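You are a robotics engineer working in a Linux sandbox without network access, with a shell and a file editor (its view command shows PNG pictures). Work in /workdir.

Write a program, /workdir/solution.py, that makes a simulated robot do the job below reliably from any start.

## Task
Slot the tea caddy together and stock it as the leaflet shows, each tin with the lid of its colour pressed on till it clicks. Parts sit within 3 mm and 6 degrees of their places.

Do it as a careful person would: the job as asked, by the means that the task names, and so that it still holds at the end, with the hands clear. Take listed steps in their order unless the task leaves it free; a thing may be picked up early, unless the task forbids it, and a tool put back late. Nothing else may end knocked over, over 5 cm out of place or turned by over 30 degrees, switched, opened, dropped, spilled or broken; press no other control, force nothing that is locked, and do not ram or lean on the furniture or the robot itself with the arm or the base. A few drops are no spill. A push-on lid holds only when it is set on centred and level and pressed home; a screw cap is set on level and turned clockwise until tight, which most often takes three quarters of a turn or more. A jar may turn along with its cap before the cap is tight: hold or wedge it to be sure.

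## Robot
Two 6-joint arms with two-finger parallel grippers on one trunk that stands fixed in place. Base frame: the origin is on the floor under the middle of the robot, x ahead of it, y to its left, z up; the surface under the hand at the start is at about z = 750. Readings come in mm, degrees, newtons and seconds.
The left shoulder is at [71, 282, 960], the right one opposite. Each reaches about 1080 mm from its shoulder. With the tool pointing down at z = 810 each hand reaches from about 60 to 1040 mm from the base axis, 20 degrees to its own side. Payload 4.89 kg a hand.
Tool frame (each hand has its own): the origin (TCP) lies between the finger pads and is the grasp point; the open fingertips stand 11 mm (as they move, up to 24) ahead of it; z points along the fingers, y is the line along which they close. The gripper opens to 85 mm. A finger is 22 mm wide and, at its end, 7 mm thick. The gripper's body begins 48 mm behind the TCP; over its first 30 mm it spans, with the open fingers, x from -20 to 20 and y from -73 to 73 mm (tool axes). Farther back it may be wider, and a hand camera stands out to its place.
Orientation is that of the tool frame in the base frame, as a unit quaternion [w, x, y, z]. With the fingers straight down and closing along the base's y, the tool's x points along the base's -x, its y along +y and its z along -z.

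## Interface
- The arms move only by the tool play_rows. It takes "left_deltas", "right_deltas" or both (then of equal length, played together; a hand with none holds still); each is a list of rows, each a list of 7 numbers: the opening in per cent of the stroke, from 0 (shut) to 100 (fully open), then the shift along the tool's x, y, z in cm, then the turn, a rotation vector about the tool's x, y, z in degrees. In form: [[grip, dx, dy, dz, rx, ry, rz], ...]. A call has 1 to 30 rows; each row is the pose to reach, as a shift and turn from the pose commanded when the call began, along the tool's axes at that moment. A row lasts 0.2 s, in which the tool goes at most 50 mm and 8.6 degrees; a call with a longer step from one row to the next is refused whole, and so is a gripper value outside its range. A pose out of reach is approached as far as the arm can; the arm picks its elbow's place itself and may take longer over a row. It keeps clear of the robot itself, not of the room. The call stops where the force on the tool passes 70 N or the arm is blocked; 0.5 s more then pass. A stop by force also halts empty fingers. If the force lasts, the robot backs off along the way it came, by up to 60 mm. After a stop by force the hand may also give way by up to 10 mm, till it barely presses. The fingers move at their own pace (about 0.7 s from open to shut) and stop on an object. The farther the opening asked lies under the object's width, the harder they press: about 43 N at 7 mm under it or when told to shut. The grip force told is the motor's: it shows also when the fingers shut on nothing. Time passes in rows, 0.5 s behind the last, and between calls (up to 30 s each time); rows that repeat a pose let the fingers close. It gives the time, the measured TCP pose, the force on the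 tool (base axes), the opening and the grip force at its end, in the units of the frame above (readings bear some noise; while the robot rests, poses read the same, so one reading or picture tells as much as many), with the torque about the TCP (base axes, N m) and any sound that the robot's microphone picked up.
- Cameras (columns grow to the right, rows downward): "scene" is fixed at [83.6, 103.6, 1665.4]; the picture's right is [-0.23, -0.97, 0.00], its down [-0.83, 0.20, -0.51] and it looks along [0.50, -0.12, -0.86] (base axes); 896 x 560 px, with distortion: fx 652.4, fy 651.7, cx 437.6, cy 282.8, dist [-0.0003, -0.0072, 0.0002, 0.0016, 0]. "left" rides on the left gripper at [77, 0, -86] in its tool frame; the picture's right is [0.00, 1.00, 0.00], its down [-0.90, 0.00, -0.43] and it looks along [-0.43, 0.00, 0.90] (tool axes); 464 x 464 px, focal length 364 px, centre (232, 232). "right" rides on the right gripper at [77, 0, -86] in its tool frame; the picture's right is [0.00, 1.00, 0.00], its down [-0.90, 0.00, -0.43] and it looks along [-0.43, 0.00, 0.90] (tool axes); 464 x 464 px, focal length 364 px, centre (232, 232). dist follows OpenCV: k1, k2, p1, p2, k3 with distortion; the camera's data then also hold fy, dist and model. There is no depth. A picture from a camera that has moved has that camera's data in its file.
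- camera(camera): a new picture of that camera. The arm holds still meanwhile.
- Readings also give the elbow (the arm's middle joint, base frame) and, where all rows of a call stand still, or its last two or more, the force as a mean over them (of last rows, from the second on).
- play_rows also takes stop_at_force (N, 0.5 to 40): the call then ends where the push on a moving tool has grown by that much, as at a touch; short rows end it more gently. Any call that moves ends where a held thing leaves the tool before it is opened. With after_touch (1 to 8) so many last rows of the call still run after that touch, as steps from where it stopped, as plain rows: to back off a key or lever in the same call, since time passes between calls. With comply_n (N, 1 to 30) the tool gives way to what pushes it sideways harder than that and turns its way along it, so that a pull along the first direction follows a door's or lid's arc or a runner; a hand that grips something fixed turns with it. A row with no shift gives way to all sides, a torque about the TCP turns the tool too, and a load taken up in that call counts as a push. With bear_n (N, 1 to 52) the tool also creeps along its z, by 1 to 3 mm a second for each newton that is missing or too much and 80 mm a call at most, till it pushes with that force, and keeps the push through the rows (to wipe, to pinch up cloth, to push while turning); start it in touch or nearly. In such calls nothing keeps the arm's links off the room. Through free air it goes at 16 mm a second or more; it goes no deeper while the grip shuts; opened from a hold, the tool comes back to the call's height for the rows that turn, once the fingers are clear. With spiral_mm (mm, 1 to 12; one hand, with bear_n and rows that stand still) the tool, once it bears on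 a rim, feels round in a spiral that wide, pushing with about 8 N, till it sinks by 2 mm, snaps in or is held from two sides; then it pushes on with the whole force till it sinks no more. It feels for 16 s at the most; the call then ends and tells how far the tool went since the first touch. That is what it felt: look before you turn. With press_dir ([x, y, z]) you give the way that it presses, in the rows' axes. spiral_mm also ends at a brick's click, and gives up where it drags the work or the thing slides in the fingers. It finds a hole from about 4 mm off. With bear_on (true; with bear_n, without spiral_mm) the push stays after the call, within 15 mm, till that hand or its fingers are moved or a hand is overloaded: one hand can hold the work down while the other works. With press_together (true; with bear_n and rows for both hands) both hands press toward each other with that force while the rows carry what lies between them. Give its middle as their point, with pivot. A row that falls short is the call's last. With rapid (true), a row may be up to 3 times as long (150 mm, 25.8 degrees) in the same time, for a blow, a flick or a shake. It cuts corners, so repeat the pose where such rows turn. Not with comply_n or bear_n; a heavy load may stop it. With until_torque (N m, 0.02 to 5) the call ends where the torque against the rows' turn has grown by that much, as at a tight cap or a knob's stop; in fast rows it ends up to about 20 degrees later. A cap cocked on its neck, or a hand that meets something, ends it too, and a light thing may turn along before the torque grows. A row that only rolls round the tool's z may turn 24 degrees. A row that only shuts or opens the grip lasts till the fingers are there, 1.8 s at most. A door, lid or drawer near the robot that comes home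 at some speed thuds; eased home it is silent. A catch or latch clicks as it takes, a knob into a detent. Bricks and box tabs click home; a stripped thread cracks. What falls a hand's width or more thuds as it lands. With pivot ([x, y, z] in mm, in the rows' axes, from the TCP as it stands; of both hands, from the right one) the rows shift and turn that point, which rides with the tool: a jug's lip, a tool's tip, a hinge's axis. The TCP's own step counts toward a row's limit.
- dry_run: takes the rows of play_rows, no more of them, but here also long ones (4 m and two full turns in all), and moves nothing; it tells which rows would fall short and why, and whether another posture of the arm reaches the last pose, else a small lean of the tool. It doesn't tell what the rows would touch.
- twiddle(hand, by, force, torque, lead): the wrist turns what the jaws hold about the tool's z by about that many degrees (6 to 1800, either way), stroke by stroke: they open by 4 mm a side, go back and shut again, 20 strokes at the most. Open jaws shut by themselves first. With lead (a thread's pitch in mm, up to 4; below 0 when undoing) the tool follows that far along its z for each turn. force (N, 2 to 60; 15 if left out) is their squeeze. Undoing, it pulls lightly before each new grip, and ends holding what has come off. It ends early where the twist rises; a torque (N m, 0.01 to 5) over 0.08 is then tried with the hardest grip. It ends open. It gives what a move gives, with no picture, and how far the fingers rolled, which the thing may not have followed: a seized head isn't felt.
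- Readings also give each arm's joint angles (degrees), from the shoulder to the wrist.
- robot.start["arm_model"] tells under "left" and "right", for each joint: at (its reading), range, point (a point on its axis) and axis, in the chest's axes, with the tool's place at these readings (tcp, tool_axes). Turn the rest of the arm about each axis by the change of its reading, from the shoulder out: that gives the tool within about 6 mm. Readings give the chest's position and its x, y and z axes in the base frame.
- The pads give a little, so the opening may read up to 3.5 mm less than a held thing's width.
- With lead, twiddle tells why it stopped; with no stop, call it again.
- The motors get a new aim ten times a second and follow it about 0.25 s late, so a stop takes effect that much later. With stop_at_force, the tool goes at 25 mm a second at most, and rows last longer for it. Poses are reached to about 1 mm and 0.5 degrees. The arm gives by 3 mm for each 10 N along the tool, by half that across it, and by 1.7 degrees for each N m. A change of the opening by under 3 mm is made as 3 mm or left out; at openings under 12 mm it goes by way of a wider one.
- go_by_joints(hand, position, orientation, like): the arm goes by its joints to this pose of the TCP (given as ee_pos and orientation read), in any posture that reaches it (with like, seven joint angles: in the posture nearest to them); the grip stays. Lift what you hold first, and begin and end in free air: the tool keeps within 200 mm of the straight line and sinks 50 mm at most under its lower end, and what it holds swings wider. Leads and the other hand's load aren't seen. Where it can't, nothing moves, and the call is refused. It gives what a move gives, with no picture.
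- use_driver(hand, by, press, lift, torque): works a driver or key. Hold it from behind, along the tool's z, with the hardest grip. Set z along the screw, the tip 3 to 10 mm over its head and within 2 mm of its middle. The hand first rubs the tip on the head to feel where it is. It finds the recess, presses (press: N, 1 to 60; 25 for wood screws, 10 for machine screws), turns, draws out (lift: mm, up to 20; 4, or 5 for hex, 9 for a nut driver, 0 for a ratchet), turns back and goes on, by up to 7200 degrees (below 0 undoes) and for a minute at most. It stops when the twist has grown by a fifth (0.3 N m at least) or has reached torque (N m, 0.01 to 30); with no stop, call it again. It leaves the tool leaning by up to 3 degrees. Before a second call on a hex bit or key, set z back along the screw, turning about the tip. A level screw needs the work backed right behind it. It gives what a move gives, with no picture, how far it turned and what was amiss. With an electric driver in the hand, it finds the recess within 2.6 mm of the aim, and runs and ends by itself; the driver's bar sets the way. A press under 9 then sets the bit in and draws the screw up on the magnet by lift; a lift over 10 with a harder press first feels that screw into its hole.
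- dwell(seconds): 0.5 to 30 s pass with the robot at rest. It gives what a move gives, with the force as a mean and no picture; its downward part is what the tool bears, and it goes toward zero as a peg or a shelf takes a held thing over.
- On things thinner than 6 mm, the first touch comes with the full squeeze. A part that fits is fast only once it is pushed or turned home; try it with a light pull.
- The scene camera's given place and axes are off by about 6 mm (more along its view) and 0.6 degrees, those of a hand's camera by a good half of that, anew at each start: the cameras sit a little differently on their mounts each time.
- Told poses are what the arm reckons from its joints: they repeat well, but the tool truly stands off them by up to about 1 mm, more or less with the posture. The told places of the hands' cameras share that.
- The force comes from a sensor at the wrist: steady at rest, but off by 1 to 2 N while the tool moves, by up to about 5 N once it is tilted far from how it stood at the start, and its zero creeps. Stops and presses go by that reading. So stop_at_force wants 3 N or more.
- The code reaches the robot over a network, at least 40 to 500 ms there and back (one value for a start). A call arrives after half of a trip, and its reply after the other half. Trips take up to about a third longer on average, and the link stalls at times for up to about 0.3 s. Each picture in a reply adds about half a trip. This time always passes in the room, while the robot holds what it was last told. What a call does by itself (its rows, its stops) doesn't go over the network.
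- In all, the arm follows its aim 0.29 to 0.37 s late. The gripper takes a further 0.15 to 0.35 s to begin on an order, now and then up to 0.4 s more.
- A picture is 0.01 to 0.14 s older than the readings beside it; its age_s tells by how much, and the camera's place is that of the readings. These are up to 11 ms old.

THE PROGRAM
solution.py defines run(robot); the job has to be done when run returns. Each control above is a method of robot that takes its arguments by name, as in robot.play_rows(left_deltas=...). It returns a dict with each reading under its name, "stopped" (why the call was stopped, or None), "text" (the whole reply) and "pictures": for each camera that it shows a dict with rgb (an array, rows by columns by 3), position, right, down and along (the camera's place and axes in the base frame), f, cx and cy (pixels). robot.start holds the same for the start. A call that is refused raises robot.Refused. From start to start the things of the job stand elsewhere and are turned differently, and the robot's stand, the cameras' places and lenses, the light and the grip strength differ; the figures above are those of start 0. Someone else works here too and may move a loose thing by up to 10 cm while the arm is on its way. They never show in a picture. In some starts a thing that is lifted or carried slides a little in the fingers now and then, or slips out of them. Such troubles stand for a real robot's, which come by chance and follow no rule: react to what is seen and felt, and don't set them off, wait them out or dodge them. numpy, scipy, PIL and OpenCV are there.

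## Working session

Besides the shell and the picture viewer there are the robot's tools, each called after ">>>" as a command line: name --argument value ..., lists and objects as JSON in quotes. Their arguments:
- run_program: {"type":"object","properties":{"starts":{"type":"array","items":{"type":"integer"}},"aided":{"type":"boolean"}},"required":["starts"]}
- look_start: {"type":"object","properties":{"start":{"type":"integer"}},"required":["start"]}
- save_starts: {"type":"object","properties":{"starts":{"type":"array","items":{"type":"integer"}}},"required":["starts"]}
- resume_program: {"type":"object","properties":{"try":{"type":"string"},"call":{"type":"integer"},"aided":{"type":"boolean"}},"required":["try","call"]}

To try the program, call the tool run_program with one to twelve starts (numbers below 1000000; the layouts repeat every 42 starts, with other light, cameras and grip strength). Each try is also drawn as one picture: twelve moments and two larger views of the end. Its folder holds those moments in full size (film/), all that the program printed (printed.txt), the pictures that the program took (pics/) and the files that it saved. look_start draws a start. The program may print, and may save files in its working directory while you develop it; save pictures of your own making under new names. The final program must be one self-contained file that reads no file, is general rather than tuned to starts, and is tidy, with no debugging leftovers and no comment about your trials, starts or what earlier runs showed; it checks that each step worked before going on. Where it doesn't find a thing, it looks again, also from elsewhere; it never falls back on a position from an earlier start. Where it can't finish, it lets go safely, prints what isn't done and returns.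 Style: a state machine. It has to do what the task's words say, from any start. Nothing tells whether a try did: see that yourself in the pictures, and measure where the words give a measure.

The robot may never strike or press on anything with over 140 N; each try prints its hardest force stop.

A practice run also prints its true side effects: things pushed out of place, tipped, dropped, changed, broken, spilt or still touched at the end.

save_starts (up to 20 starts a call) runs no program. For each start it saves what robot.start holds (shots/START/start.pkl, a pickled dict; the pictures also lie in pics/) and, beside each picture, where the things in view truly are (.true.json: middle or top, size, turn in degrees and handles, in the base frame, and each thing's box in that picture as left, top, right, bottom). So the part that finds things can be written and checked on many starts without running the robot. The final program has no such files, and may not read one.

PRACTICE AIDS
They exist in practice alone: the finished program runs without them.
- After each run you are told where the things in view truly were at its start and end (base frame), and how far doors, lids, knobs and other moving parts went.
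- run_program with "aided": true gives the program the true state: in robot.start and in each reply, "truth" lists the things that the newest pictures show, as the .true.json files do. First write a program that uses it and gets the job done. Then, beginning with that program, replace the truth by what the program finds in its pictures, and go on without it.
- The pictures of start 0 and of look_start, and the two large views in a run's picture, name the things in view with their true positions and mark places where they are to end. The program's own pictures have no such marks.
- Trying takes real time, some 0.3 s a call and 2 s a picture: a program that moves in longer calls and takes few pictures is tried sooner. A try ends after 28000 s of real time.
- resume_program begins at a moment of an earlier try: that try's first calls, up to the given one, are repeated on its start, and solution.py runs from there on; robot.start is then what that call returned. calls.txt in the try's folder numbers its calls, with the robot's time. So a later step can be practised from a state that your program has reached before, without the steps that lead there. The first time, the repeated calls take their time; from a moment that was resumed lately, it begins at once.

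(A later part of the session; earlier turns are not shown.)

```bash
cd /workdir; cat src/z_job.py
```

```text
# ---------------------------------------------------------------- the job

# Where on the table the hand's camera looks, and along which line of sight: at first, and if something is still missing.
SURVEY = [(400, 70, (0.1, 0, -1)), (610, 80, (0.4, 0, -1)), (570, 300, (0.4, 0.1, -1)), (440, 260, (0, 0, -1)),
          (540, 430, (0.35, 0.45, -1)), (380, 500, (0, 0.7, -1)), (200, 400, (0, 0.1, -1)), (200, 400, (0.5, 0.2, -1))]
SECOND_SURVEY = [(100, 300, (0, 0, -1)), (200, 100, (0, 0, -1)), (360, 60, (0, 0.5, -1)), (520, 50, (0, 0.4, -1)),
                 (650, 50, (0.2, 0.3, -1)), (650, 200, (0.2, -0.4, -1)), (650, 380, (0.2, 0, -1)), (500, 200, (-0.3, 0, -1)),
                 (600, 540, (0.2, 0.2, -1)), (400, 420, (0, 0, -1)), (400, 560, (-0.2, 0.8, -1))]
MOST_STATES, MOST_SETBACKS, MOST_TRIES, MOST_MISSES = 1000, 30, 12, 4
HEIGHT_TOLERANCE, TURN_TOLERANCE = 2.3, 4.5
# How far beside its place a part may be left: after one look, after two, and at the most if it is hard to set right.
PLAIN_LEEWAY, LEAST_LEEWAY, MOST_LEEWAY = 1.1, 1.7, 2.5


class Step:
    """One part of the leaflet: a thing and its place on the base; of a lid, also the tin that it closes."""

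    def __init__(self, thing, base, place, tin=None):
        self.thing, self.base, self.place, self.tin = thing, base, place, tin
        self.done = self.clicked = self.checked = False
        self.tries = self.presses = 0
        self.leeway = LEAST_LEEWAY

    @property
    def goal(self):
        return self.base.T @ self.place

    @property
    def unpressed(self):
        return self.tin is not None and not self.clicked

    @property
    def aim(self):
        """Where the thing is brought: to its goal, but a loose lid to just where its tin stands."""
        return shifted(self.goal, (self.tin.T - self.goal)[:3, 3] * (1, 1, 0)) if self.unpressed else self.goal

    def error(self, T):
        """How far the middle of the thing at T is beside and above its goal, and by what angle it is turned."""
        shape, offset = self.thing.shape, inv(self.goal) @ T
        x, y, z = apply(offset, shape.solids[0].T[:3, 3]) - shape.solids[0].T[:3, 3]
        yaw = 0.0 if shape.solids[0].cylinder else wrap(heading(offset[:3, 0]), 180)
        return np.hypot(x, y), z, np.hypot(angle_between(offset[:3, 2], Z), yaw)

    def sits(self, T, leeway=None):
        beside, above, angle = self.error(T)
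        return beside < (leeway or self.leeway) and abs(above) < HEIGHT_TOLERANCE and angle < TURN_TOLERANCE

    def wants_sliding(self):
        return self.thing.shape not in RACK_WALLS and not self.unpressed and self.sits(self.thing.T, leeway=9)

    def wants_pressing(self):
        beside, above, angle = self.error(self.thing.T)
        proud = self.unpressed or above > HEIGHT_TOLERANCE or angle > TURN_TOLERANCE
        return self.thing.shape in (CLIP, LID) and self.presses < 3 and proud and beside < 3 and -3 < above < 9 and angle < 12


class Job:
    """The state machine: each state is a method that returns the next one."""

    def __init__(self, robot):
        self.cell = Cell(robot)
        self.arm = self.cell.left
        self.views, self.rounds, self.steps = [], [], []
        self.step = self.thing = self.plan = self.target = self.origin = None
        self.final, self.relocated, self.misses, self.setbacks, self.trouble = False, False, 0, 0, None

    def advance(self, state):
        try:
            return state()
        except (Trouble, ValueError, self.cell.robot.Refused) as trouble:
            self.trouble = trouble
            self.setbacks += 8 if isinstance(trouble, Lost) else 1
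            return self.recover if self.setbacks <= MOST_SETBACKS else self.finish

    # Getting to know the table

    def find_caddy(self):
        cell, arm = self.cell, self.cell.left
        below = arm.shoulder * (1, 0.4, 0) + (400, 0, TABLE_Z)
        hint = locate_base(View(cell.robot.camera(camera="scene")["pictures"]["scene"]))
        places = ([] if hint is None else [hint[:3, 3]]) + [below + (0, y, 0) for y in (0, -200, 200, 400)]
        for place in places:
            views = [cell.look(arm, place, 480, toward=-Z)]
            base = locate_base(views[0])
            if base is None:
                continue
            views.append(cell.look(arm, apply(base, (-40, -20, 0)), 480, toward=-Z, unlike=views, spread=15))
            base, _ = refine(GROOVED_BASE, base, views, ON_TABLE, reaches=(6, 3, 2))
            table = locate_table(base, views)
            if table is not None:
                cell.base.T, cell.table.T, self.views = base, table, views
                cell.unexplored = [STOCK_AREA.moved(table), LEAFLET_AREA.moved(table)]
                return self.calibrate
        raise Trouble("the base is not to be seen")

    def calibrate(self):
        self.views += self.cell.calibrate(self.cell.left)
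        self.rounds = [SURVEY, SECOND_SURVEY]
        return self.survey

    def survey(self):
        cell, table = self.cell, self.cell.table.T
        if not self.rounds:
            raise Trouble(self.trouble)
        for u, v, toward in self.rounds.pop(0):
            try:
                self.views.append(cell.look(cell.left, apply(table, (u, v, 20)), 370, toward=table[:3, :3] @ toward))
            except NoWay:
                continue
        return self.find_stock if self.steps else self.map_fixtures

    def map_fixtures(self):
        cell, views = self.cell, self.views
        known = cell.base.solids
        table, _ = refine(TABLE, cell.table.T, views, (5, 5, 0.5, 0, 0, 1), known, (4, 2))
        found = []
        for shape, start, span in ((FULL_RACK, RACK_ON_TABLE, 60), (TRAY, TRAY_ON_TABLE, 40), (LEAFLET, LEAFLET_ON_TABLE, 70)):
            T, support = locate_fixture(shape, table @ start, views, known, span)
            if support < 0.3:
                self.trouble = "the rack, the tray or the leaflet is not to be seen"
                return self.survey
            known += shape.at(T)
            found.append(T)
        height = (found[0][2, 3] + cell.base.T[2, 3]) / 2
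        for thing, T in zip((cell.table, cell.rack, cell.tray, cell.leaflet), [table] + found):
            thing.T = flat((*T[:2, 3], height), heading(T[:3, 0]))
        cell.parts = [Thing(WALL_NAMES[shape], shape, cell.rack.T @ rack_slot(i), "wood") for i, shape in enumerate(RACK_WALLS)]
        cell.balance(cell.left, views)
        return self.list_steps

    def list_steps(self):
        cell = self.cell
        cell.leaflet.T, teas, sundries = read_leaflet(cell.leaflet.T, self.views, cell.hiders([cell.leaflet]))
        if teas is None or sundries is None:
            self.trouble = "the leaflet cannot be read"
            return self.survey
        walls = cell.parts[::-1]
        tins = [Thing(f"{colour} tin", TIN, colour=colour) for colour in teas]
        lids = [Thing(f"{colour} lid", LID, colour=colour) for colour in teas]
        pots = [Thing(f"{colour} pot", POT, colour=colour) for colour in sundries]
        clips = [Thing(f"{colour} name clip", CLIP, colour=colour) for colour in sundries]
        cell.parts += lids + tins + pots + clips

        def row(things, y, z, under=(None,) * 3):
            return [Step(thing, cell.base, flat((x, y, z)), tin) for thing, x, tin in zip(things, (-PITCH, 0, PITCH), under)]

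        self.steps = ([Step(wall, cell.base, place) for wall, (_, place) in zip(walls, WALL_PLACES)]
                      + row(clips, -PITCH, WALL_TOP - CLIP_DEPTH) + row(tins, PITCH / 2, BASE_TOP)
                      + row(lids, PITCH / 2, BASE_TOP + LID_SEAT, tins) + row(pots, -PITCH / 2, BASE_TOP))
        return self.find_stock

    def find_stock(self):
        """Looks in the views for all parts whose place is not known, and takes a closer look at doubtful ones."""
        cell = self.cell
        for thing in [part for part in cell.parts if part.T is None]:
            T, merit = cell.find(thing, self.views)
            for _ in range(3):
                if not 0.25 < merit < SURE:
                    break
                thing.T = T
                self.views.append(cell.inspect(cell.left, thing, self.views[-1:]))
                thing.T = None
                T, merit = cell.find(thing, self.views, guess=T)
            thing.T, thing.seen = T if merit > (SURE if self.rounds else SEEN) else None, True
        if self.rounds and any(part.T is None for part in cell.parts):
            return self.survey
        cell.unexplored = []
        return self.next_step if cell.right.calibrated or self.step else self.calibrate_right

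    def calibrate_right(self):
        """Calibrates the right hand while the base is still bare; where that fails, the left one works alone."""
        cell, arm = self.cell, self.cell.right
        for _ in range(2):
            try:
                cell.balance(arm, [cell.look(arm, apply(cell.tray.T, -50 * X), 370, without=cell.parts)])
                cell.calibrate(arm)
                break
            except Trouble:
                cell.relocate(cell.left, cell.base)
        return self.next_step

    def lose(self, thing):
        """Starts a search for a part that is not where it was thought to be: round that place, then all over the table."""
        cell = self.cell
        self.trouble, self.setbacks = f"the {thing.name} is not to be found", self.setbacks + (1 if thing.T is not None else 8)
        self.views, self.rounds = [], [SURVEY, SECOND_SURVEY]
        if thing.T is not None:
            thing.lost_at = thing.middle
            u, v, _ = apply(inv(cell.table.T), thing.lost_at)
            self.rounds.insert(0, [(u, v, (0, 0, -1)), (u - 40, v + 50, (0.4, -0.2, -1)), (u + 40, v - 50, (0.2, 0.4, -1))])
        thing.T, cell.unexplored = None, [STOCK_AREA.moved(cell.table.T)]
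        return self.survey if self.setbacks <= MOST_SETBACKS else self.finish

    def bear_out(self, thing):
        """Looks closely at a part, twice if need be, and notes its pose. Returns whether it is there."""
        cell, self.views = self.cell, []
        for _ in range(2):
            self.views.append(cell.inspect(cell.left, thing, self.views))
            for carrier in (cell.base, cell.rack):
                if thing in cell.riders(carrier) and cell.has_moved(cell.left, carrier, self.views):
                    self.views = [cell.inspect(cell.left, thing)]
            T, merit = cell.fit(thing, self.views)
            if merit > CLEAR or merit < 0.25:
                break
        there = merit > (SEEN if thing.seen else SURE)
        if there:
            thing.T, thing.seen = T, True
        return there

    # Carrying out a step

    def next_step(self):
        self.step = next((step for step in self.steps if not step.done), None)
        if self.step is None:
            return self.review
        self.thing = self.step.thing
        return self.sight if self.thing.T is not None else self.lose(self.thing)

    def sight(self):
        """Makes sure of the thing and of its neighbours."""
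        cell, thing, step = self.cell, self.thing, self.step
        if not self.bear_out(thing):
            return self.lose(thing)
        if thing is step.thing and not step.checked and (step.sits(thing.T) or step.wants_pressing()):
            self.final = True
            return self.check
        if thing.shape in (CLIP, LID, POT):
            self.orient(thing)
        views, placed = self.views, [step.thing for step in self.steps if step.done]
        near = [part for part in cell.things([thing] + placed)
                if part in cell.parts and np.linalg.norm(part.middle - thing.middle) < 180]
        for part in cell.amiss(near, views):
            if not self.bear_out(part):
                return self.lose(part)
        self.views = views
        return self.choose

    def orient(self, thing):
        """Makes the pose of a clip, a lid or a pot tell which of its ends is the open one."""
        cell = self.cell
        if abs(thing.T[2, 2]) < 0.8:
            self.views.append(cell.inspect(cell.left, thing, self.views))
            thing.T, _ = cell.fit(thing, self.views)
        thing.T = right_way_up(thing.shape, thing.T, self.views, cell.hiders([thing]))

    def choose(self):
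        """Plans the next move: to the goal, else with a wall that is alike, else to a handier place, else of a neighbour."""
        cell, thing, step = self.cell, self.thing, self.step
        planner, wanted = Planner(cell, thing), thing is step.thing
        step.tries += 1
        if step.tries > MOST_TRIES:
            return self.finish
        self.plan = planner.plan(KINDS[thing.shape].grasps, [step.aim]) if wanted else None
        self.final = self.plan is not None
        if wanted and not self.final and self.swap_walls():
            return self.next_step
        self.plan = self.plan or planner.stopover(step.aim if wanted else None)
        if self.plan:
            self.arm, thing.T = self.plan.arm, thing.T @ self.plan.turn
            self.head_for(self.plan.target)
            return self.pick
        return self.shove if thing.shape in RACK_WALLS and 0.3 < abs(thing.T[2, 2]) < 0.95 else self.make_room

    def make_room(self):
        """Turns to a neighbour that keeps the hand from the thing: a loose part, or a pot that stands in the caddy already."""
        cell, thing = self.cell, self.thing
        fixed = [step.thing for step in self.steps if step.done and step.thing.shape is not POT]
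        others = [part for part in cell.things([thing] + fixed) if part in cell.parts]
        others.sort(key=lambda part: part.solids[0].distance(thing.middle))
        for count in range(1, 4):
            for chosen in itertools.combinations(others[:5], count):
                planner = Planner(cell, thing, chosen)
                if planner.stopover() or thing is self.step.thing and planner.plan(planner.kind.grasps, [self.step.aim]):
                    self.thing = next((other for other in chosen if Planner(cell, other).stopover()), chosen[0])
                    for step in self.steps:
                        step.done &= step.thing is not self.thing
                    return self.sight
        raise Trouble(f"the {thing.name} cannot be got at")

    def swap_walls(self):
        """Lets a wall of the same kind that is easy to get at do for the step's own. Returns whether there is one."""
        step, wall = self.step, self.step.thing
        if wall.shape not in RACK_WALLS or nearest(apply(step.aim, wall.shape.skin), wall.solids).min() < 20:
            return False
        for later in self.steps:
            alike = later.thing.shape is wall.shape and later.thing is not wall and later.thing.T is not None
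            if alike and not later.done and Planner(self.cell, later.thing).plan(KINDS[wall.shape].grasps, [step.aim]):
                step.thing, later.thing = later.thing, wall
                return True
        return False

    def shove(self):
        """Frees an end of a leaning wall by pushing along either it or the wall in the rack that it leans on."""
        cell, skin = self.cell, apply(self.thing.T, self.thing.shape.skin)
        props = [wall for wall in cell.riders(cell.rack)
                 if wall.shape in RACK_WALLS and wall.T[2, 2] > 0.95 and nearest(skin, wall.solids).min() < 4]
        for wall in [self.thing] + props:
            push = Planner(cell, wall).shove()
            if push:
                self.arm, start, way = push
                self.reach(shifted(start, APPROACH * Z), 0)
                if not self.arm.feel(start, shifted(start, (RUN_UP + SHOVE) * way), force=10, step=4.5):
                    wall.T = shifted(wall.T, SHOVE * way)
                self.arm.move(shifted(self.arm.aim, APPROACH * Z - 5 * way), step=20)
                return self.sight
        return self.make_room

    def head_for(self, target):
        self.target = inv(self.step.aim) @ target if self.final else target

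    @property
    def destination(self):
        return self.step.aim @ self.target if self.final else self.target

    def reach(self, goal, grip=None):
        try:
            self.cell.go(self.arm, goal, grip)
        except NoWay:
            self.arm.bar(goal)
            raise

    def pick(self):
        cell, arm, thing, grasp = self.cell, self.arm, self.thing, self.plan.grasp
        twist, thing.seen = grasp.twist, False
        self.reach(thing.T @ twist @ grasp.tool @ pose(-APPROACH * Z), self.plan.opening)
        view = arm.picture()
        T, merit = cell.fit_level(thing, thing.T, [view])
        if merit < SEEN or np.linalg.norm(apply(T, thing.shape.solids[0].T[:3, 3]) - thing.middle) > 5:
            raise Trouble(f"the {thing.name} is no longer where it was")
        thing.T, _ = cell.fit(thing, self.views + [view])
        if arm is cell.right:
            thing.T, _ = cell.fit_level(thing, thing.T, [view])
        tool = thing.T @ twist @ grasp.tool
        if arm.feel(tool @ pose(-50 * Z), tool, force=8, step=4.5) and apart(arm.tool, tool)[0] > 3.5:
            raise Trouble(f"a finger met something beside the {thing.name}")
        arm.set_grip(0)
        if not arm.holds(grasp.width, grasp.slack):
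            arm.set_grip(min(max(self.plan.opening, arm.opening + RELEASE_PLAY), STROKE))
            raise Trouble(f"the fingers missed the {thing.name}")
        thing.T = thing.T @ twist
        thing.in_hand, thing.width, arm.load = inv(arm.aim) @ thing.T, grasp.width, thing
        self.origin, self.misses, self.relocated, self.step.checked = thing.T, 0, False, False
        if self.final and self.step.wants_sliding():
            return self.slide
        arm.move(shifted(arm.aim, headroom(thing, thing.T) * Z), step=20)
        return self.carry

    def slide(self):
        """Shifts a part that is down in the caddy already to the middle of its place."""
        self.arm.feel(shifted(self.arm.aim, (self.destination - self.thing.T)[:3, 3] * (1, 1, 0)), force=10, step=1.5)
        return self.release

    def carry(self):
        """Brings the thing over its destination and looks at both from there."""
        cell, arm, thing, step = self.cell, self.arm, self.thing, self.step
        self.reach(shifted(self.destination, headroom(thing, self.destination) * Z) @ inv(thing.in_hand))
        view, before = arm.picture(), thing.in_hand
        in_hand = cell.fit_held(thing, view)
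        thing.in_hand = before if in_hand is None else in_hand
        if self.final and not cell.follow(cell.base, [view]) and not self.relocated:
            self.relocated = True
            cell.relocate(arm, cell.base)
            return self.replan
        if self.final and step.unpressed:
            T, merit = cell.fit_level(step.tin, step.tin.T, [view])
            if merit > SURE:
                step.tin.T = between(step.tin.T, T, 0.6)
        gap, angle = apart(before, thing.in_hand)
        return self.replan if gap > 5 or angle > 4 else self.insert

    def replan(self):
        """Checks that the destination can still be reached with the thing as it is held now."""
        arm, thing = self.arm, self.thing
        cost, target = Planner(self.cell, thing).place(arm, thing.in_hand, thing.width, [self.destination], arm.aim)
        if self.final and (cost == np.inf or self.misses > 2):
            return self.put_back
        if cost < np.inf:
            self.head_for(target)
        return self.carry

    def put_back(self):
        """Gives up the destination for now and chooses a place where the thing can be let go."""
        arm, thing = self.arm, self.thing
        planner = Planner(self.cell, thing)
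        cost, target = planner.place(arm, thing.in_hand, thing.width, [self.origin], arm.aim)
        if cost == np.inf or apart(self.origin, self.destination)[0] < 1:
            places = [T for T in planner.resting_places() if apart(T, self.destination)[0] > 20]
            cost, target = planner.place(arm, thing.in_hand, thing.width, places or [self.origin], arm.aim)
        self.final, self.target = False, target if cost < np.inf else self.origin
        return self.carry

    def insert(self):
        """Lowers the thing until it touches, works it in if it has caught on an edge, and pushes it home."""
        arm, thing, kind = self.arm, self.thing, KINDS[self.thing.shape]
        seat = self.destination @ inv(thing.in_hand)
        fitted = thing.shape in RACK_WALLS or self.final and kind.push > 0
        engaged = kind.engaged if self.final else 10.5 if fitted else 14
        arm.heard.clear()

        def caught():
            """Lowers on, slowly at the last. Returns whether the thing has stopped short of its seat."""
            if not (arm.aim[2, 3] > seat[2, 3] + 7 and arm.feel(lifted(arm.aim, seat[2, 3] + 6), force=7, step=4.5)):
                arm.feel(lifted(arm.aim, seat[2, 3] - 9), force=6, step=1.5)
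            return arm.tool[2, 3] - seat[2, 3] > engaged and not arm.heard_click()

        if not (self.final and thing.shape is SHORT_WALL and self.tip_in()):
            arm.move(shifted(seat, (kind.entry + 25) * Z), step=20)
        for gropes in itertools.count():
            if not caught():
                break
            if gropes == 2 * fitted:
                self.misses, self.relocated = self.misses + 1, False
                if self.misses > MOST_MISSES and not self.final:
                    break
                arm.move(lifted(arm.aim, max(seat[2, 3] + headroom(thing, self.destination), arm.aim[2, 3] + 20)), step=20)
                return self.carry if self.misses % 2 else self.put_back
            arm.grope(3.5)
        if self.final and kind.push:
            arm.feel(shifted(arm.aim, -(3 + 0.4 * kind.push) * Z), force=kind.push, step=1.5)
        return self.release

    def tip_in(self):
        """Sets one end of a wall into its groove and slides it up to the groove's end, so that the other end fits too."""
        arm, wall = self.arm, self.thing

        def by_end(end):
            return lambda along, up, angle: self.destination @ nudged(end, (along, 0, up, 0, angle, 0)) @ inv(end) @ inv(wall.in_hand)

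        ways = [by_end(flat((0, 0, 0), yaw) @ pose(wall.shape.solids[0].half[0] * X)) for yaw in TWO_WAYS]
        tipped = max(ways, key=lambda way: arm.arm_clearance(way(0, 4, 3), self.cell.room())[0])
        arm.move(tipped(-2.5, 30, 3), step=20)
        if arm.feel(tipped(-2.5, 4.5, 3), force=8, step=3):
            return False
        arm.feel(tipped(1.3, 4.5, 3), force=8, step=1.5)
        return not arm.feel(tipped(1.3, 4, 1.5), tipped(1.3, 3, 0), force=8, step=1.5)

    def release(self):
        arm, thing = self.arm, self.thing
        if self.final and self.step.tin is not None:
            self.step.clicked |= arm.heard_click()
        thing.T = shifted(self.destination, ((arm.tool @ thing.in_hand) - self.destination)[:3, 3] * (1, 1, 0))
        thing.in_hand, arm.load = None, None
        arm.set_grip(jaws(thing.width, RELEASE_PLAY))
        if thing.shape in RACK_WALLS and thing.T[2, 2] < -0.3:
            arm.move(arm.aim @ pose(-30 * Z), step=5)
            thing.T = lain(thing.shape, thing.T)
        arm.move(shifted(arm.aim, headroom(thing, thing.T) * Z), step=20)
        return self.check

    def check(self):
        """Looks at what has been set down; a step is done only when its part is seen to sit in its place."""
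        cell, thing, step = self.cell, self.thing, self.step
        if not self.final:
            return self.next_step if thing is step.thing or self.bear_out(thing) else self.lose(thing)
        views, step.checked = [], True
        for _ in range(2):
            views.append(cell.inspect(self.arm, thing, views))
            if cell.has_moved(self.arm, cell.base, views):
                views = [cell.inspect(self.arm, thing)]
            T, merit = self.measure(step, views)
            if merit > SURE and step.sits(T) and np.hypot(*step.error(T)[:2]) < PLAIN_LEEWAY:
                break
        if merit < SEEN:
            return self.lose(thing)
        thing.T, thing.seen = step.goal if thing.shape in RACK_WALLS and step.sits(T) else T, True
        if step.clicked:
            step.tin.T = shifted(step.tin.T, (T - step.tin.T)[:3, 3] * (1, 1, 0))
        if step.wants_pressing():
            return self.press
        step.done = step.sits(T) and not step.unpressed
        if step.done:
            cell.left.barred, cell.right.barred = [], []
        else:
            self.trouble, step.leeway = f"the {thing.name} does not sit in its place", min(step.leeway + 0.3, MOST_LEEWAY)
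        return self.next_step

    def measure(self, step, views):
        """The pose of a part in the caddy and its merit: right down in its seat, unless another pose fits clearly better."""
        home = self.cell.fit_level(step.thing, step.aim, views, KINDS[step.thing.shape].play)
        free = self.cell.fit(step.thing, views)
        return free if free[1] > home[1] + 0.1 else home

    def press(self):
        """Presses a part home with the shut fingertips. A lid that stays silent under a second press has clicked before."""
        cell, arm, thing, step = self.cell, self.arm, self.thing, self.step
        step.presses += 1
        planner, top = Planner(cell, thing), 2 * thing.shape.solids[0].half[2]
        level = pose(thing.T[:3, 3], step.goal[:3, :3])
        for grasp in from_above(0, (top,), LEANS):
            cost, T = planner.place(arm, inv(grasp.tool), 0, [level], arm.aim)
            if cost < np.inf:
                tool = T @ grasp.tool
                self.reach(shifted(tool, 40 * Z), 0)
                arm.heard.clear()
                arm.move(shifted(tool, 10 * Z), step=20)
                arm.feel(shifted(tool, -25 * Z), force=30 + 3 * step.presses, step=1.5)
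                step.clicked |= step.tin is not None and (arm.heard_click() or step.presses > 1)
                arm.move(shifted(tool, 50 * Z), step=20)
                break
        return self.check

    # Setbacks and the end

    def recover(self):
        """After a setback: sees what the hand still holds, backs off, and takes the step up again."""
        cell, arm, thing = self.cell, self.arm, self.arm.load
        arm.play([arm.aim] * 3)
        if thing is not None and arm.opening > 2:
            thing.width = arm.opening
            arm.feel(shifted(arm.aim, max(TABLE_Z + 110 - (arm.aim @ thing.in_hand)[2, 3], 5) * Z), force=25, step=4.5)
            self.misses += 1
            return self.replan if self.misses < 3 else self.put_back
        if thing is not None:
            thing.T, thing.in_hand, arm.load = arm.tool @ thing.in_hand, None, None
        if arm.aim[2, 3] < TABLE_Z + 140:
            arm.feel(arm.aim @ pose(-50 * Z), force=25, step=4.5)
        if thing is None:
            return self.find_caddy if not self.steps else self.find_stock if cell.unexplored else self.next_step
        below = [T for T in (self.destination, self.origin) if np.linalg.norm((T - thing.T)[:2, 3]) < 15]
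        if not below:
            return self.lose(thing)
        thing.T = below[0]
        return self.sight

    def review(self):
        """Looks the stocked caddy over once more; a part that seems amiss is checked again."""
        cell, views = self.cell, []
        for x, y, toward in ((0, -45, (0, 0.45, -1)), (0, 20, (0.2, 0, -1))):
            views.append(cell.look(cell.left, apply(cell.base.T, (x, y, 70)), 270, toward=cell.base.T[:3, :3] @ toward,
                                   without=cell.parts))
        if cell.has_moved(cell.left, cell.base, views):
            raise Trouble("the base has been moved")
        for step in self.steps:
            if step.thing.shape in (CLIP, LID, POT) and step.tries < MOST_TRIES:
                (T, merit), step.leeway = self.measure(step, views), MOST_LEEWAY
                if merit < SEEN or not step.sits(T):
                    step.done, step.tries = False, step.tries + 4
                    self.step, self.thing, self.arm, self.final = step, step.thing, cell.left, True
                    return self.check
        return self.finish

    def finish(self):
        """Lets go of what is still held, takes the hands clear and says what is not done."""
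        cell = self.cell
        for arm in cell.arms:
            try:
                if arm.load is not None:
                    arm.load.T, arm.load.in_hand, arm.load = None, None, None
                    arm.feel(lifted(arm.aim, TABLE_Z), force=6, step=4.5)
                    arm.set_grip(arm.opening + 2 * JAW_PLAY)
                    arm.move(shifted(arm.aim, 120 * Z), step=20)
                if cell.table.T is not None and not arm.parked:
                    cell.park(arm)
            except (Trouble, cell.robot.Refused) as trouble:
                print(f"The {arm.hand} hand could not be taken clear: {trouble}.")
        undone = [step.thing.name for step in self.steps if not step.done]
        if undone or not self.steps:
            print(f"Not done: {', '.join(undone) or 'the whole job'} ({self.trouble}).")
        else:
            print("The caddy is put together and stocked.")


def run(robot):
    job = Job(robot)
    state = job.find_caddy
    for _ in range(MOST_STATES):
        if state == job.finish:
            break
        state = job.advance(state)
    job.finish()
```

```bash
cd /workdir; cat src/i_plan.py; cat dev/hook_slip.py
```

```text
# ---------------------------------------------------------------- planning a move

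# Fingers that come askew to a thing need slack in their opening, and they give it a twist as they shut.
Grasp = collections.namedtuple("Grasp", "tool width cost twist slack", defaults=[np.eye(4), 0.0])
# Of a kind of part: the turns that leave it the same, its grasps, the heights over its seat at which it enters
# and below which it cannot be caught on an edge, the push that takes it home, and its play there.
Kind = collections.namedtuple("Kind", "turns grasps entry engaged push play")
Plan = collections.namedtuple("Plan", "arm grasp opening turn target cost")
APPROACH, JAW_PLAY, RELEASE_PLAY, LEAST_GAP = 75.0, 11.0, 6.5, 0.7
RUN_UP, SHOVE = 22.0, 34.0


def pinch(tip, axes, width, cost):
    """The grasp that brings the middle of the fingertips to tip when they have closed to width."""
    return Grasp(pose(np.asarray(tip) - fingertip(width) * axes[:, 2], axes), width, cost)


def from_above(width, floors, leans, places=(0,), yaw=0.0, cost=0.0):
    """Grasps whose fingertips reach down to one of the floors, the first of which is the best."""
    return [pinch((x, 0, floor + FINGER_HALF_WIDTH * abs(np.sin(np.radians(lean)))), hand_down(yaw, lean), width,
                  cost + abs(lean) / 6 + abs(floor - floors[0]) / 2 + abs(x) / 6)
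            for floor, lean, x in itertools.product(floors, leans, places)]


def slanted_clip_grasps():
    """Grasps by a clip's ends that keep clear of the table both while it lies and when it stands."""
    grasps = []
    for slant, back, side in itertools.product((25, 35, 45, 55, 65), (0, 3), (90, -90)):
        sine, cosine = np.sin(np.radians(slant)), np.cos(np.radians(slant))
        tip = (0, 4.0 - back - FINGER_HALF_WIDTH * cosine, 1.5 + FINGER_HALF_WIDTH * sine)
        grasps.append(pinch(tip, turn(X * slant) @ hand_down(side), 40, back + abs(slant - 45) / 10))
    return grasps


def all_round_grasps(shape, places=(0,)):
    """Grasps across a round thing from every slant, which keep clear of the table whichever way up it is."""
    (radius, _, middle), grasps = shape.solids[0].half, []
    for lean, depth, place in itertools.product(range(-175, 180, 10), (8, 1), places):
        sine, cosine = np.sin(np.radians(lean)), np.cos(np.radians(lean))
        rise = max(1.5 + FINGER_HALF_WIDTH * abs(sine) - middle, 0) * np.sign(cosine) * (abs(cosine) > 0.4)
        grasps.append(pinch((depth * sine, 0, middle + rise + place), hand_down(0, lean), 2 * radius,
                            abs(abs(lean) % 90 - 45) / 10 + 8 - depth + abs(place) / 4))
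    return grasps


def scooping_grasps(wall):
    """Grasps by the faces of a fallen wall, at its top edge or a corner, with the fingers pitched to clear what it lies on."""
    (end, _, middle), depth, grasps = wall.solids[0].half, 15.0, []
    entries = list(itertools.product((0, end - 30, end - 9, 30 - end, 9 - end), (0, 20, -20)))
    entries += [(side * end, -side * lean) for side in (1, -1) for lean in (25, 45, 65)]
    for (x, lean), pitch in itertools.product(entries, (0, 20, -20, 33, -33)):
        pivot = pose((x, 0, 2 * middle), hand_down(0, lean)) @ pose(depth / 2 * Z)
        grasp = pinch(apply(pivot, depth / 2 * Z), pivot[:3, :3], 5, abs(x) / 20 + abs(lean) / 10 + abs(pitch) / 2)
        grasps.append(grasp._replace(twist=pivot @ pose(axes=turn(X * pitch)) @ inv(pivot),
                                     slack=depth * abs(np.tan(np.radians(pitch)))))
    return grasps


def edge_grasps(wall):
    """Grasps across a fallen wall from its top edge to its bottom edge, if the fingers open that far."""
    end, _, middle = wall.solids[0].half
    places = (0, 30, -30, end - 26, 26 - end, end - 6, 6 - end) if 2 * middle < STROKE else ()
    return [pinch((x, side * (depth - FINGER_HALF_WIDTH * abs(np.sin(np.radians(lean)))), middle),
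                  turn(X * 90 * side) @ hand_down(0, lean), 2 * middle, abs(x) / 10 + abs(lean) / 3 + 4 - depth)
            for x, side, depth, lean in itertools.product(places, (1, -1), (4, 1.2), (0, 12, -12))]


def upended(shape, grasps):
    """The same grasps from the thing's other end."""
    over = flipped(shape, np.eye(4))
    return [grasp._replace(tool=over @ grasp.tool, twist=over @ grasp.twist @ over) for grasp in grasps]


LEANS = (0, 15, -15, 28, -28, 38, -38, 48, -48)
ROUND, TWO_WAYS = np.arange(0, 360, 15), (0, 180)
KINDS = {SHORT_WALL: Kind(TWO_WAYS, from_above(5, (30,), LEANS, (0, 24, -24, 44, -44)), 14, 6.5, 18, (0.5, 0.3, 0.1)),
         LONG_WALL: Kind(TWO_WAYS, from_above(5, (20,), LEANS), 44, 16, 22, (0.5, 0.3, 0.1)),
         TALL_WALL: Kind(TWO_WAYS, from_above(5, (78,), LEANS), 44, 16, 22, (0.5, 0.3, 0.1)),
         TIN: Kind(ROUND, from_above(52, (48.5, 53), LEANS) + from_above(48, (65,), (0,), cost=1), 44, 14, 0, (5, 5, 0)),
         POT: Kind(ROUND, from_above(50, (49, 56), LEANS), 48, 14, 0, (5, 5, 0)),
         LID: Kind(ROUND, from_above(54.6, (2, 5, 7.5), LEANS), 11, 4.5, 22, (3, 3, 0)),
         CLIP: Kind(TWO_WAYS, from_above(11, (5, 9), LEANS, (0, 9, -9)), 18, 10, 25, (10, 0.6, 0.5))}
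END_GRASPS = from_above(40, (4, 9), LEANS, yaw=90)
SLANTED_GRASPS = slanted_clip_grasps()
LYING_GRASPS = [pinch((0, depth - FINGER_HALF_WIDTH * abs(np.sin(np.radians(lean))), CLIP_HEIGHT / 2),
                      turn(X * 90) @ hand_down(yaw, lean), 40 if yaw % 180 else CLIP_HEIGHT, 4 - depth + abs(lean) / 6)
                for depth in (3.5, 1.0) for yaw in (90, 270, 0, 180) for lean in LEANS[:5]]
# A clip that stands on one end is taken by its faces to be stood up, or by its top and bottom to be laid down.
CORNER_GRASPS = from_above(11, (5, 9), (38, -38, 48, -48, 58, -58), (0, 9, -9))
TOPPLING_GRASPS = [pinch((x, 4 - FINGER_HALF_WIDTH * abs(np.sin(np.radians(lean))), CLIP_HEIGHT / 2),
                         turn(X * 90) @ hand_down(0, lean), CLIP_HEIGHT, 8) for x in (4, -4) for lean in (45, -45)]
TWISTING_GRASPS = [Grasp(grasp.tool, grasp.width, grasp.cost + abs(yaw) / 5, flat((0, 0, 0), yaw), 40 * abs(np.sin(np.radians(yaw))))
                   for grasp in from_above(11, (4,), LEANS) for yaw in (22, -22, 42, -42)]
# The grasps with which a fallen thing is stood up, and those with which it is laid down elsewhere first.
RIGHTING = {CLIP: SLANTED_GRASPS + CORNER_GRASPS, **{shape: all_round_grasps(shape) for shape in (TIN, POT, LID)},
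            **{wall: scooping_grasps(wall) for wall in WALL_NAMES}}
SHIFTING = {LID: RIGHTING[LID], **{shape: all_round_grasps(shape, (0, 20, -20)) for shape in (TIN, POT)},
            **{wall: edge_grasps(wall) for wall in WALL_NAMES},
            CLIP: LYING_GRASPS + TOPPLING_GRASPS + upended(CLIP, SLANTED_GRASPS + TOPPLING_GRASPS)}
# The grasps for a wall that has its bottom edge in the air.
OVERTURNED = {wall: upended(wall, RIGHTING[wall]) for wall in WALL_NAMES}
# Places on the table at which a lying wall juts out over the edge with a top corner.
BRINKS = np.array([flat(place, yaw + skew) for along in range(130, 560, 70) for skew in (25, -25)
                   for place, yaw in (((along, 24, 0), 0), ((24, along, 0), -90))])


def jaws(width, play):
    """An opening that leaves this much play; the gripper does not go straight to the smallest ones."""
    return max(width + play, 12.5)


def headroom(thing, T):
    """How far a thing is raised from T to be clear of its place and of all that may stand on the table."""
    return max(KINDS[thing.shape].entry + 45, TABLE_Z + 100 - T[2, 3])


def lain(wall, T):
    """The pose in which a wall that is propped on its top edge comes to lie."""
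    edge = pose(2 * wall.solids[0].T[:3, 3])
    return T @ edge @ pose(axes=turn(X * np.degrees(np.arctan(T[2, 2] / T[2, 1])))) @ inv(edge)


class Planner:
    """Chooses the arm and the grasp with which a thing can be both picked up and put down."""

    def __init__(self, cell, thing, ignoring=()):
        self.cell, self.thing, self.kind = cell, thing, KINDS[thing.shape]
        self.room = cell.room((thing, *ignoring))
        self.turns = np.array([flat((0, 0, 0), angle) for angle in self.kind.turns])
        self.most_cant = 1.0 if thing.shape in RACK_WALLS else 0.6

    def cheapest(self, arm, poses, ways, opening, start):
        """The least cost of working at one of the tool poses, coming and going by the ways, and that pose's index."""
        stops = [poses + np.c_[way, np.zeros(len(poses))][:, :, None] * (0, 0, 0, 1) for way in ways]
        spare = np.min([arm.arm_clearance(stop, self.room) for stop in [poses] + stops], 0)
        swing = np.degrees(Rotation.from_matrix(start[:3, :3].T @ poses[:, :3, :3]).magnitude())
        other = self.cell.other(arm)
        crowded = arm.arm_clearance(poses, other.solids(next(other.perches()))) < 10
        cant = np.abs(poses[:, 2, 1])
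        bounds = np.maximum(20 - spare, 0) / 6 + swing / 150 + 8 * crowded + 25 * cant ** 2
        bounds[(spare <= 0) | (poses[:, 2, 2] > -0.3) | (cant > self.most_cant)] = np.inf
        points, best = hand_points(round(opening)), (np.inf, 0)
        if self.thing.shape in RACK_WALLS:
            points = np.vstack([points, jaw_points(opening)])
        for i in bounds.argsort():
            if bounds[i] + 2 >= best[0]:
                break
            gap = arm.hand_clearance(poses[i], points, self.room)[0]
            if gap > LEAST_GAP:
                path = [between(poses[i], stop[i], share) for stop in stops for share in (0.1, 0.25, 0.5, 1)]
                passing = arm.hand_clearance(path, points, self.room).min()
                if passing > LEAST_GAP:
                    best = min(best, (bounds[i] + 12 / min(passing, 8) + 4 / min(gap, 8), i))
        return best

    def pick(self, arm, grasp, T):
        """The cost of taking the thing from T with this grasp, and the turn and the opening that go with it."""
        poses = T @ self.turns @ grasp.twist @ grasp.tool
        ways = [-APPROACH * poses[:, :3, 2], np.tile(headroom(self.thing, T) * Z, (len(poses), 1))]
        span = grasp.width + grasp.slack
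        for play, extra in ((JAW_PLAY, 0), (RELEASE_PLAY, 4)):
            cost, i = self.cheapest(arm, poses, ways, jaws(span, play), arm.aim)
            if cost < np.inf:
                break
        return cost + extra, self.turns[i], jaws(span, play)

    def place(self, arm, in_hand, width, targets, start):
        """The cost of the best way to put the thing, held like this, on one of the targets, and its pose there."""
        places = (np.array(targets)[:, None] @ self.turns).reshape(-1, 4, 4)
        ways = [np.array([headroom(self.thing, T) * Z for T in places])]
        cost, i = self.cheapest(arm, places @ inv(in_hand), ways, jaws(width, RELEASE_PLAY), start)
        return cost, places[i]

    def plan(self, grasps, targets, source=None):
        """The cheapest plan that takes the thing to one of the targets, or None."""
        source = self.thing.T if source is None else source
        best, least = None, np.inf
        options = [(grasp.cost + (4 if arm.side < 0 else 0), arm, grasp) for arm in self.cell.arms if arm.calibrated
                   for grasp in grasps]
        for cost, arm, grasp in sorted(options, key=lambda option: option[0]):
            if cost + 4 > least or not len(targets):
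                break
            picking, turned, opening = self.pick(arm, grasp, source)
            if cost + picking + 2 < least:
                placing, target = self.place(arm, inv(grasp.tool), grasp.width, targets, source @ turned @ grasp.tool)
                if cost + picking + placing < least:
                    least = cost + picking + placing
                    best = Plan(arm, grasp, opening, turned, target, least)
        return best

    def free_spots(self, radius, count=5):
        """Places on the table or the tray with the most room round them, well within reach and away from the table's edges."""
        cell = self.cell
        u, v = np.meshgrid(np.arange(60, TABLE_WIDTH - 60, 15), np.arange(45, 520, 15))
        places = apply(cell.table.T, np.stack([u, v, 0 * u], -1).reshape(-1, 3))
        beyond = np.abs(apply(inv(cell.tray.T), places))[:, :2] - TRAY.solids[0].half[:2]
        places[:, 2] += TRAY_TOP * (beyond.max(1) < 0)
        solids = [s for s in self.room if s.distance(places - 3 * Z).min() > 0 or s.T[2, 3] > TABLE_Z + TRAY_TOP]
        room = nearest(places + 10 * Z, solids, 110.0)
        merits = np.where((np.abs(beyond.max(1)) > 34) & (room > radius), room, -np.inf)
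        span = np.linalg.norm(places - cell.left.shoulder, axis=1)
        merits -= np.maximum(np.maximum(span - 800, 380 - span), 0) / 2 + np.maximum(200 - np.minimum(u, v).ravel(), 0)
        spots = []
        while len(spots) < count and merits.max() > -np.inf:
            spots.append(places[merits.argmax()])
            merits[np.linalg.norm(places - spots[-1], axis=1) < 70] = -np.inf
        return spots

    def resting_places(self, lying=False):
        """Poses in which the thing can be set down for a while."""
        cell, shape = self.cell, self.thing.shape
        stance = pose(axes=turn(X * 90 * lying)) @ pose(-shape.solids[0].T[:3, 3])
        if shape in RACK_WALLS:
            places = ([resting(shape, T @ stance, cell.platforms())[0] for T in cell.table.T @ BRINKS] if lying else
                      [cell.rack.T @ rack_slot(i) for i in range(len(RACK_WALLS))])
            others = [solid for other in (cell.things([cell.table]) if lying else cell.riders(cell.rack))
                      if other is not self.thing for solid in other.solids]
            gaps = [nearest(apply(T, shape.skin), others, 20.0 if lying else 85.0).min() for T in places]
            return [T for T, gap in zip(places, gaps) if gap > max(max(gaps) - 5, 8)]
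        yaws = range(0, 360, 30) if lying else range(0, 180, 30) if shape is CLIP else (0,)
        spots = self.free_spots(60 if lying and shape in (TIN, POT) else 42)
        return [resting(shape, flat(spot, yaw) @ stance, cell.platforms()[:1])[0] for spot in spots for yaw in yaws]

    def propped_places(self):
        """Poses in which a wall touches the rack with its top edge, so that it lies down across the rack when it is let go."""
        cell, shape = self.cell, self.thing.shape
        height = 2 * shape.solids[0].half[2]
        places = [cell.rack.T @ flat((x, 0, RACK_TOP + 2.5), yaw) @ pose(-height / 2 * Y, turn(X * (90 + tilt))) @ pose(-height * Z)
                  for x, yaw, tilt in itertools.product(range(-60, 61, 30), (90, -90), (25, 40))]
        others = cell.hiders([cell.rack, self.thing])
        return [T for T in places if nearest(apply(lain(shape, T), shape.skin), others).min() > 8]

    def stopover(self, goal=None):
        """A plan that sets the thing down out of the way, and so that it can go on from there to goal; or None."""
        def first(grasps, places, good):
            while places:
                plan = self.plan(grasps, places)
                if plan is None or good(plan.target):
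                    return plan
                places = [T for T in places if min(max(apart(T @ turned, plan.target)) for turned in self.turns) > 1]
            return None

        def handy(T):
            return goal is None or self.plan(self.kind.grasps, [goal], T) is not None

        def rightable(T):
            return self.plan(RIGHTING[shape], stands, T) is not None

        shape, stands = self.thing.shape, self.resting_places()
        if shape in RACK_WALLS and self.thing.T[2, 2] > 0.98:
            return first(self.kind.grasps, stands, handy)
        if shape not in RACK_WALLS and upright(self.thing.T):
            free = nearest(self.thing.middle, self.cell.tray.solids[1:]) > 25
            others = END_GRASPS + TWISTING_GRASPS * int(free) if shape is CLIP else []
            return first(self.kind.grasps + others, stands, handy) or first(RIGHTING[shape], stands, handy)
        plan = first(RIGHTING[shape], stands, handy) or first(SHIFTING[shape], self.resting_places(lying=True), rightable)
        if plan is None and shape in RACK_WALLS:
            return first(OVERTURNED[shape], self.propped_places(), lambda T: rightable(lain(shape, T)))
        return plan

    def shove(self):
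        """An arm, where its shut fingertips start, and the way in which they push a wall along its length; or None."""
        (end, _, middle), T, options = self.thing.shape.solids[0].half, self.thing.T, []
        for side, arm in itertools.product((1, -1), self.cell.arms):
            way = -side * unit(T[:3, 0] * (1, 1, 0))
            foot = min((apply(T, (side * end, 0, z)) for z in (8, 2 * middle - 8)), key=lambda point: point[2])
            spots = [apply(T, (side * end, y, 2 * middle - 20)) for y in (10.5, -10.5)] if T[2, 2] > 0.95 else [foot]
            starts = np.array([pose(spot - RUN_UP * way + fingertip(0) * Z, hand_down(heading(way) + yaw))
                               for spot in spots for yaw in (90, -90)])
            ways = [np.tile(by, (len(starts), 1)) for by in ((RUN_UP + SHOVE) * way, APPROACH * Z)]
            cost, i = self.cheapest(arm, starts, ways, 0, arm.aim)
            if arm.calibrated and cost < np.inf and nearest(self.thing.middle + (end + SHOVE) * way, self.room) > 12:
                options.append((cost, arm, starts[i], way))
        return min(options, key=lambda option: option[0])[1:] if options else None


FELL = []
RNG = []
def BEFORE(job, name):
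    if name != 'carry' or not job.arm.load: return
    arm, thing = job.arm, job.thing
    if not RNG: RNG.append(np.random.default_rng(int(abs(job.cell.base.T[:2, 3].sum()) * 1000) % 100000))
    rng = RNG[0]
    fresh = np.linalg.norm((arm.aim @ thing.in_hand - job.origin)[:2, 3]) < 3
    if not fresh or len(FELL) >= 4 or FELL.count(thing) > 0 or rng.random() > (0.05 if thing.shape is CLIP else 0.17): return
    FELL.append(thing)
    try:
        if rng.random() < 0.25:
            goal = shifted(job.destination, headroom(thing, job.destination) * Z) @ inv(thing.in_hand)
            way = arm.route(goal, job.cell.room() + job.cell.other(arm).solids())
            if not way or not job.cell.other(arm).parked: return
            path = [T for A, B in zip([arm.aim] + way, way) for T in arm.leg(A, B)]
            k = int(rng.integers(1, len(path) + 1)); log('DROP in carry', thing.name, k, len(path))
            arm.parked = False; arm.move(*path[:k])
        else:
            off = (rng.uniform(-3, 3), rng.uniform(-3, 3), -rng.uniform(0, 25), rng.uniform(-6, 6), rng.uniform(-6, 6), 0)
            log('DROP in lift', thing.name, r1(off))
            arm.move(nudged(arm.aim @ thing.in_hand, off) @ inv(thing.in_hand))
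    except Trouble: return
    arm.set_grip(thing.width + 8); arm.play([arm.aim] * 2); arm.set_grip(0)
    job.trouble = 'dropped'
    return job.recover
```

```bash
cd /workdir; ls runs/048_start263 | head -40; ls runs/048_start263/pics | tail -8; sed -n 45,92p runs/048_start263/log.txt | cut -c1-220; echo; sed -n 20,70p runs/048_start265/log.txt | cut -c1-220
```

```text
calls.txt
film
film.png
log.txt
pics
printed.txt
solution.py
state_034_find_stock.pkl
state_049_sight.pkl
state_054_choose.pkl
state_059_carry.pkl
state_069_check.pkl
state_071_sight.pkl
state_076_choose.pkl
state_082_carry.pkl
state_092_check.pkl
state_094_sight.pkl
state_099_choose.pkl
state_104_carry.pkl
state_110_sight.pkl
state_119_find_stock.pkl
state_123_sight.pkl
state_125_choose.pkl
state_125_sight.pkl
state_127_choose.pkl
state_127_sight.pkl
state_129_choose.pkl
state_129_sight.pkl
state_131_choose.pkl
state_131_sight.pkl
state_133_choose.pkl
state_133_sight.pkl
state_135_choose.pkl
state_135_sight.pkl
state_137_choose.pkl
state_137_sight.pkl
state_139_choose.pkl
state_139_sight.pkl
state_141_choose.pkl
state_141_sight.pkl
174_left.json
174_left.png
177_left.json
177_left.png
179_left.json
179_left.png
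181_left.json
181_left.png
sight short wall call 94 pic 33 t 186 
   fit short wall 1 0.76 [0.4, 0.4]
   fit short wall 2 0.87 [0.1, 0.3]
   plan left final 4.6 lean 0 open 16.0
   fit_level 1 0.95 [0.3, 0.1]
   fit short wall 3 0.91 [0.1, 0.1]
DROP in lift short wall [1.3, -2.4, -22.0, -4.7, -1.5, 0.0]
   feel 25 False -0.1 [0.2, -0.8, 0.1]
sight short wall call 110 pic 36 t 218 
   fit short wall 1 0.18 [0.8, 0.5]
survey short wall call 112 pic 37 t 222 the short wall is not to be found
   find short wall 3 0.61 ([221.1, 390.4, 15.9], 30)
   find short wall 4 0.66 ([221.4, 389.7, 14.7], 30)
   find short wall 5 0.68 ([221.4, 389.5, 14.5], 30)
sight short wall call 123 pic 42 t 298 
   fit short wall 1 0.94 [0.7, 0.2]
shove short wall call 125 pic 43 t 330 
sight short wall call 125 pic 43 t 330 
   fit short wall 1 0.84 [0.5, 5.4]
sight short wall call 127 pic 44 t 340 
   fit short wall 1 0.98 [0.3, 0.2]
shove short wall call 129 pic 45 t 349 
sight short wall call 129 pic 45 t 349 
   fit short wall 1 0.92 [1.0, 1.2]
sight short wall call 131 pic 46 t 360 
   fit short wall 1 0.97 [0.6, 0.1]
shove short wall call 133 pic 47 t 369 
sight short wall call 133 pic 47 t 369 
   fit short wall 1 0.91 [0.1, 0.0]
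sight short wall call 135 pic 48 t 380 
   fit short wall 1 0.94 [0.1, 0.1]
shove short wall call 137 pic 49 t 388 
sight short wall call 137 pic 49 t 388 
   fit short wall 1 0.89 [0.1, 0.2]
sight short wall call 139 pic 50 t 401 
   fit short wall 1 0.92 [0.3, 0.1]
shove short wall call 141 pic 51 t 410 
sight short wall call 141 pic 51 t 410 
   fit short wall 1 0.89 [0.1, 0.2]
sight short wall call 143 pic 52 t 422 
   fit short wall 1 1.0 [0.2, 0.1]
shove short wall call 145 pic 53 t 431 
sight short wall call 145 pic 53 t 431 
   fit short wall 1 0.92 [0.2, 0.2]
finish short wall call 147 pic 54 t 442 

   fit short wall 1 0.86 [0.2, 0.2]
   plan left final 4.6 lean 0 open 16.0
   fit_level 1 0.93 [0.3, 0.0]
   fit short wall 2 0.9 [0.1, 0.1]
DROP in carry short wall 3 12
   heard 61 thud
survey short wall call 64 pic 26 t 124 the short wall is not to be found
   find short wall 3 0.86 ([271.2, 364.8, 21.0], 1)
sight short wall call 71 pic 29 t 137 
   fit short wall 1 0.88 [1.1, 0.6]
sight short wall call 73 pic 30 t 153 
   fit short wall 1 0.86 [0.4, 0.2]
   plan left final 7.2 lean 0 open 16.0
   fit_level 1 0.83 [0.3, 0.1]
   fit short wall 2 0.86 [0.3, 0.2]
   fit_held [0.2, -0.1, 0.6]
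   feel 6 True 0.2 [-0.3, -0.2, 0.3]
   feel 18 True 0.2 [-0.7, 0.0, 0.5]
   follow base True [0.9, 0.3]
   fit_level 1 0.89 [0.7, 0.0]
   fit short wall 1 0.89 [1.1, 0.4]
   error [0.0, 0.0, 0.0] True
sight short wall call 92 pic 34 t 192 
   fit short wall 1 0.78 [0.4, 0.3]
   fit short wall 2 0.82 [0.6, 0.3]
sight short wall call 96 pic 36 t 198 
   fit short wall 1 0.89 [0.1, 0.2]
   plan left final 4.6 lean 0 open 16.0
   fit_level 1 0.85 [0.6, 0.0]
   fit short wall 2 0.81 [0.4, 0.1]
   fit_held [-0.3, -1.1, -0.2]
   feel 6 True 1.2 [-0.8, -0.1, 0.4]
   feel 18 True 1.1 [-1.2, 0.0, 1.6]
   fit_level 1 0.88 [0.4, 0.0]
   fit short wall 1 0.87 [0.3, 0.4]
   error [0.0, 0.0, 0.0] True
sight short wall call 115 pic 40 t 235 
   fit short wall 1 0.87 [0.2, 0.1]
sight short wall call 117 pic 41 t 238 
   fit short wall 1 0.76 [0.5, 0.4]
   fit short wall 2 0.8 [0.5, 0.1]
sight short wall call 121 pic 43 t 248 
   fit short wall 1 0.91 [0.3, 0.1]
sight short wall call 123 pic 44 t 252 
   fit short wall 1 0.8 [0.3, 0.1]
   fit short wall 2 0.84 [0.2, 0.1]
sight short wall call 127 pic 46 t 261 
   fit short wall 1 0.87 [0.2, 0.1]
sight short wall call 129 pic 47 t 266 
   fit short wall 1 0.77 [0.6, 0.4]
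   fit short wall 2 0.81 [0.4, 0.3]
```

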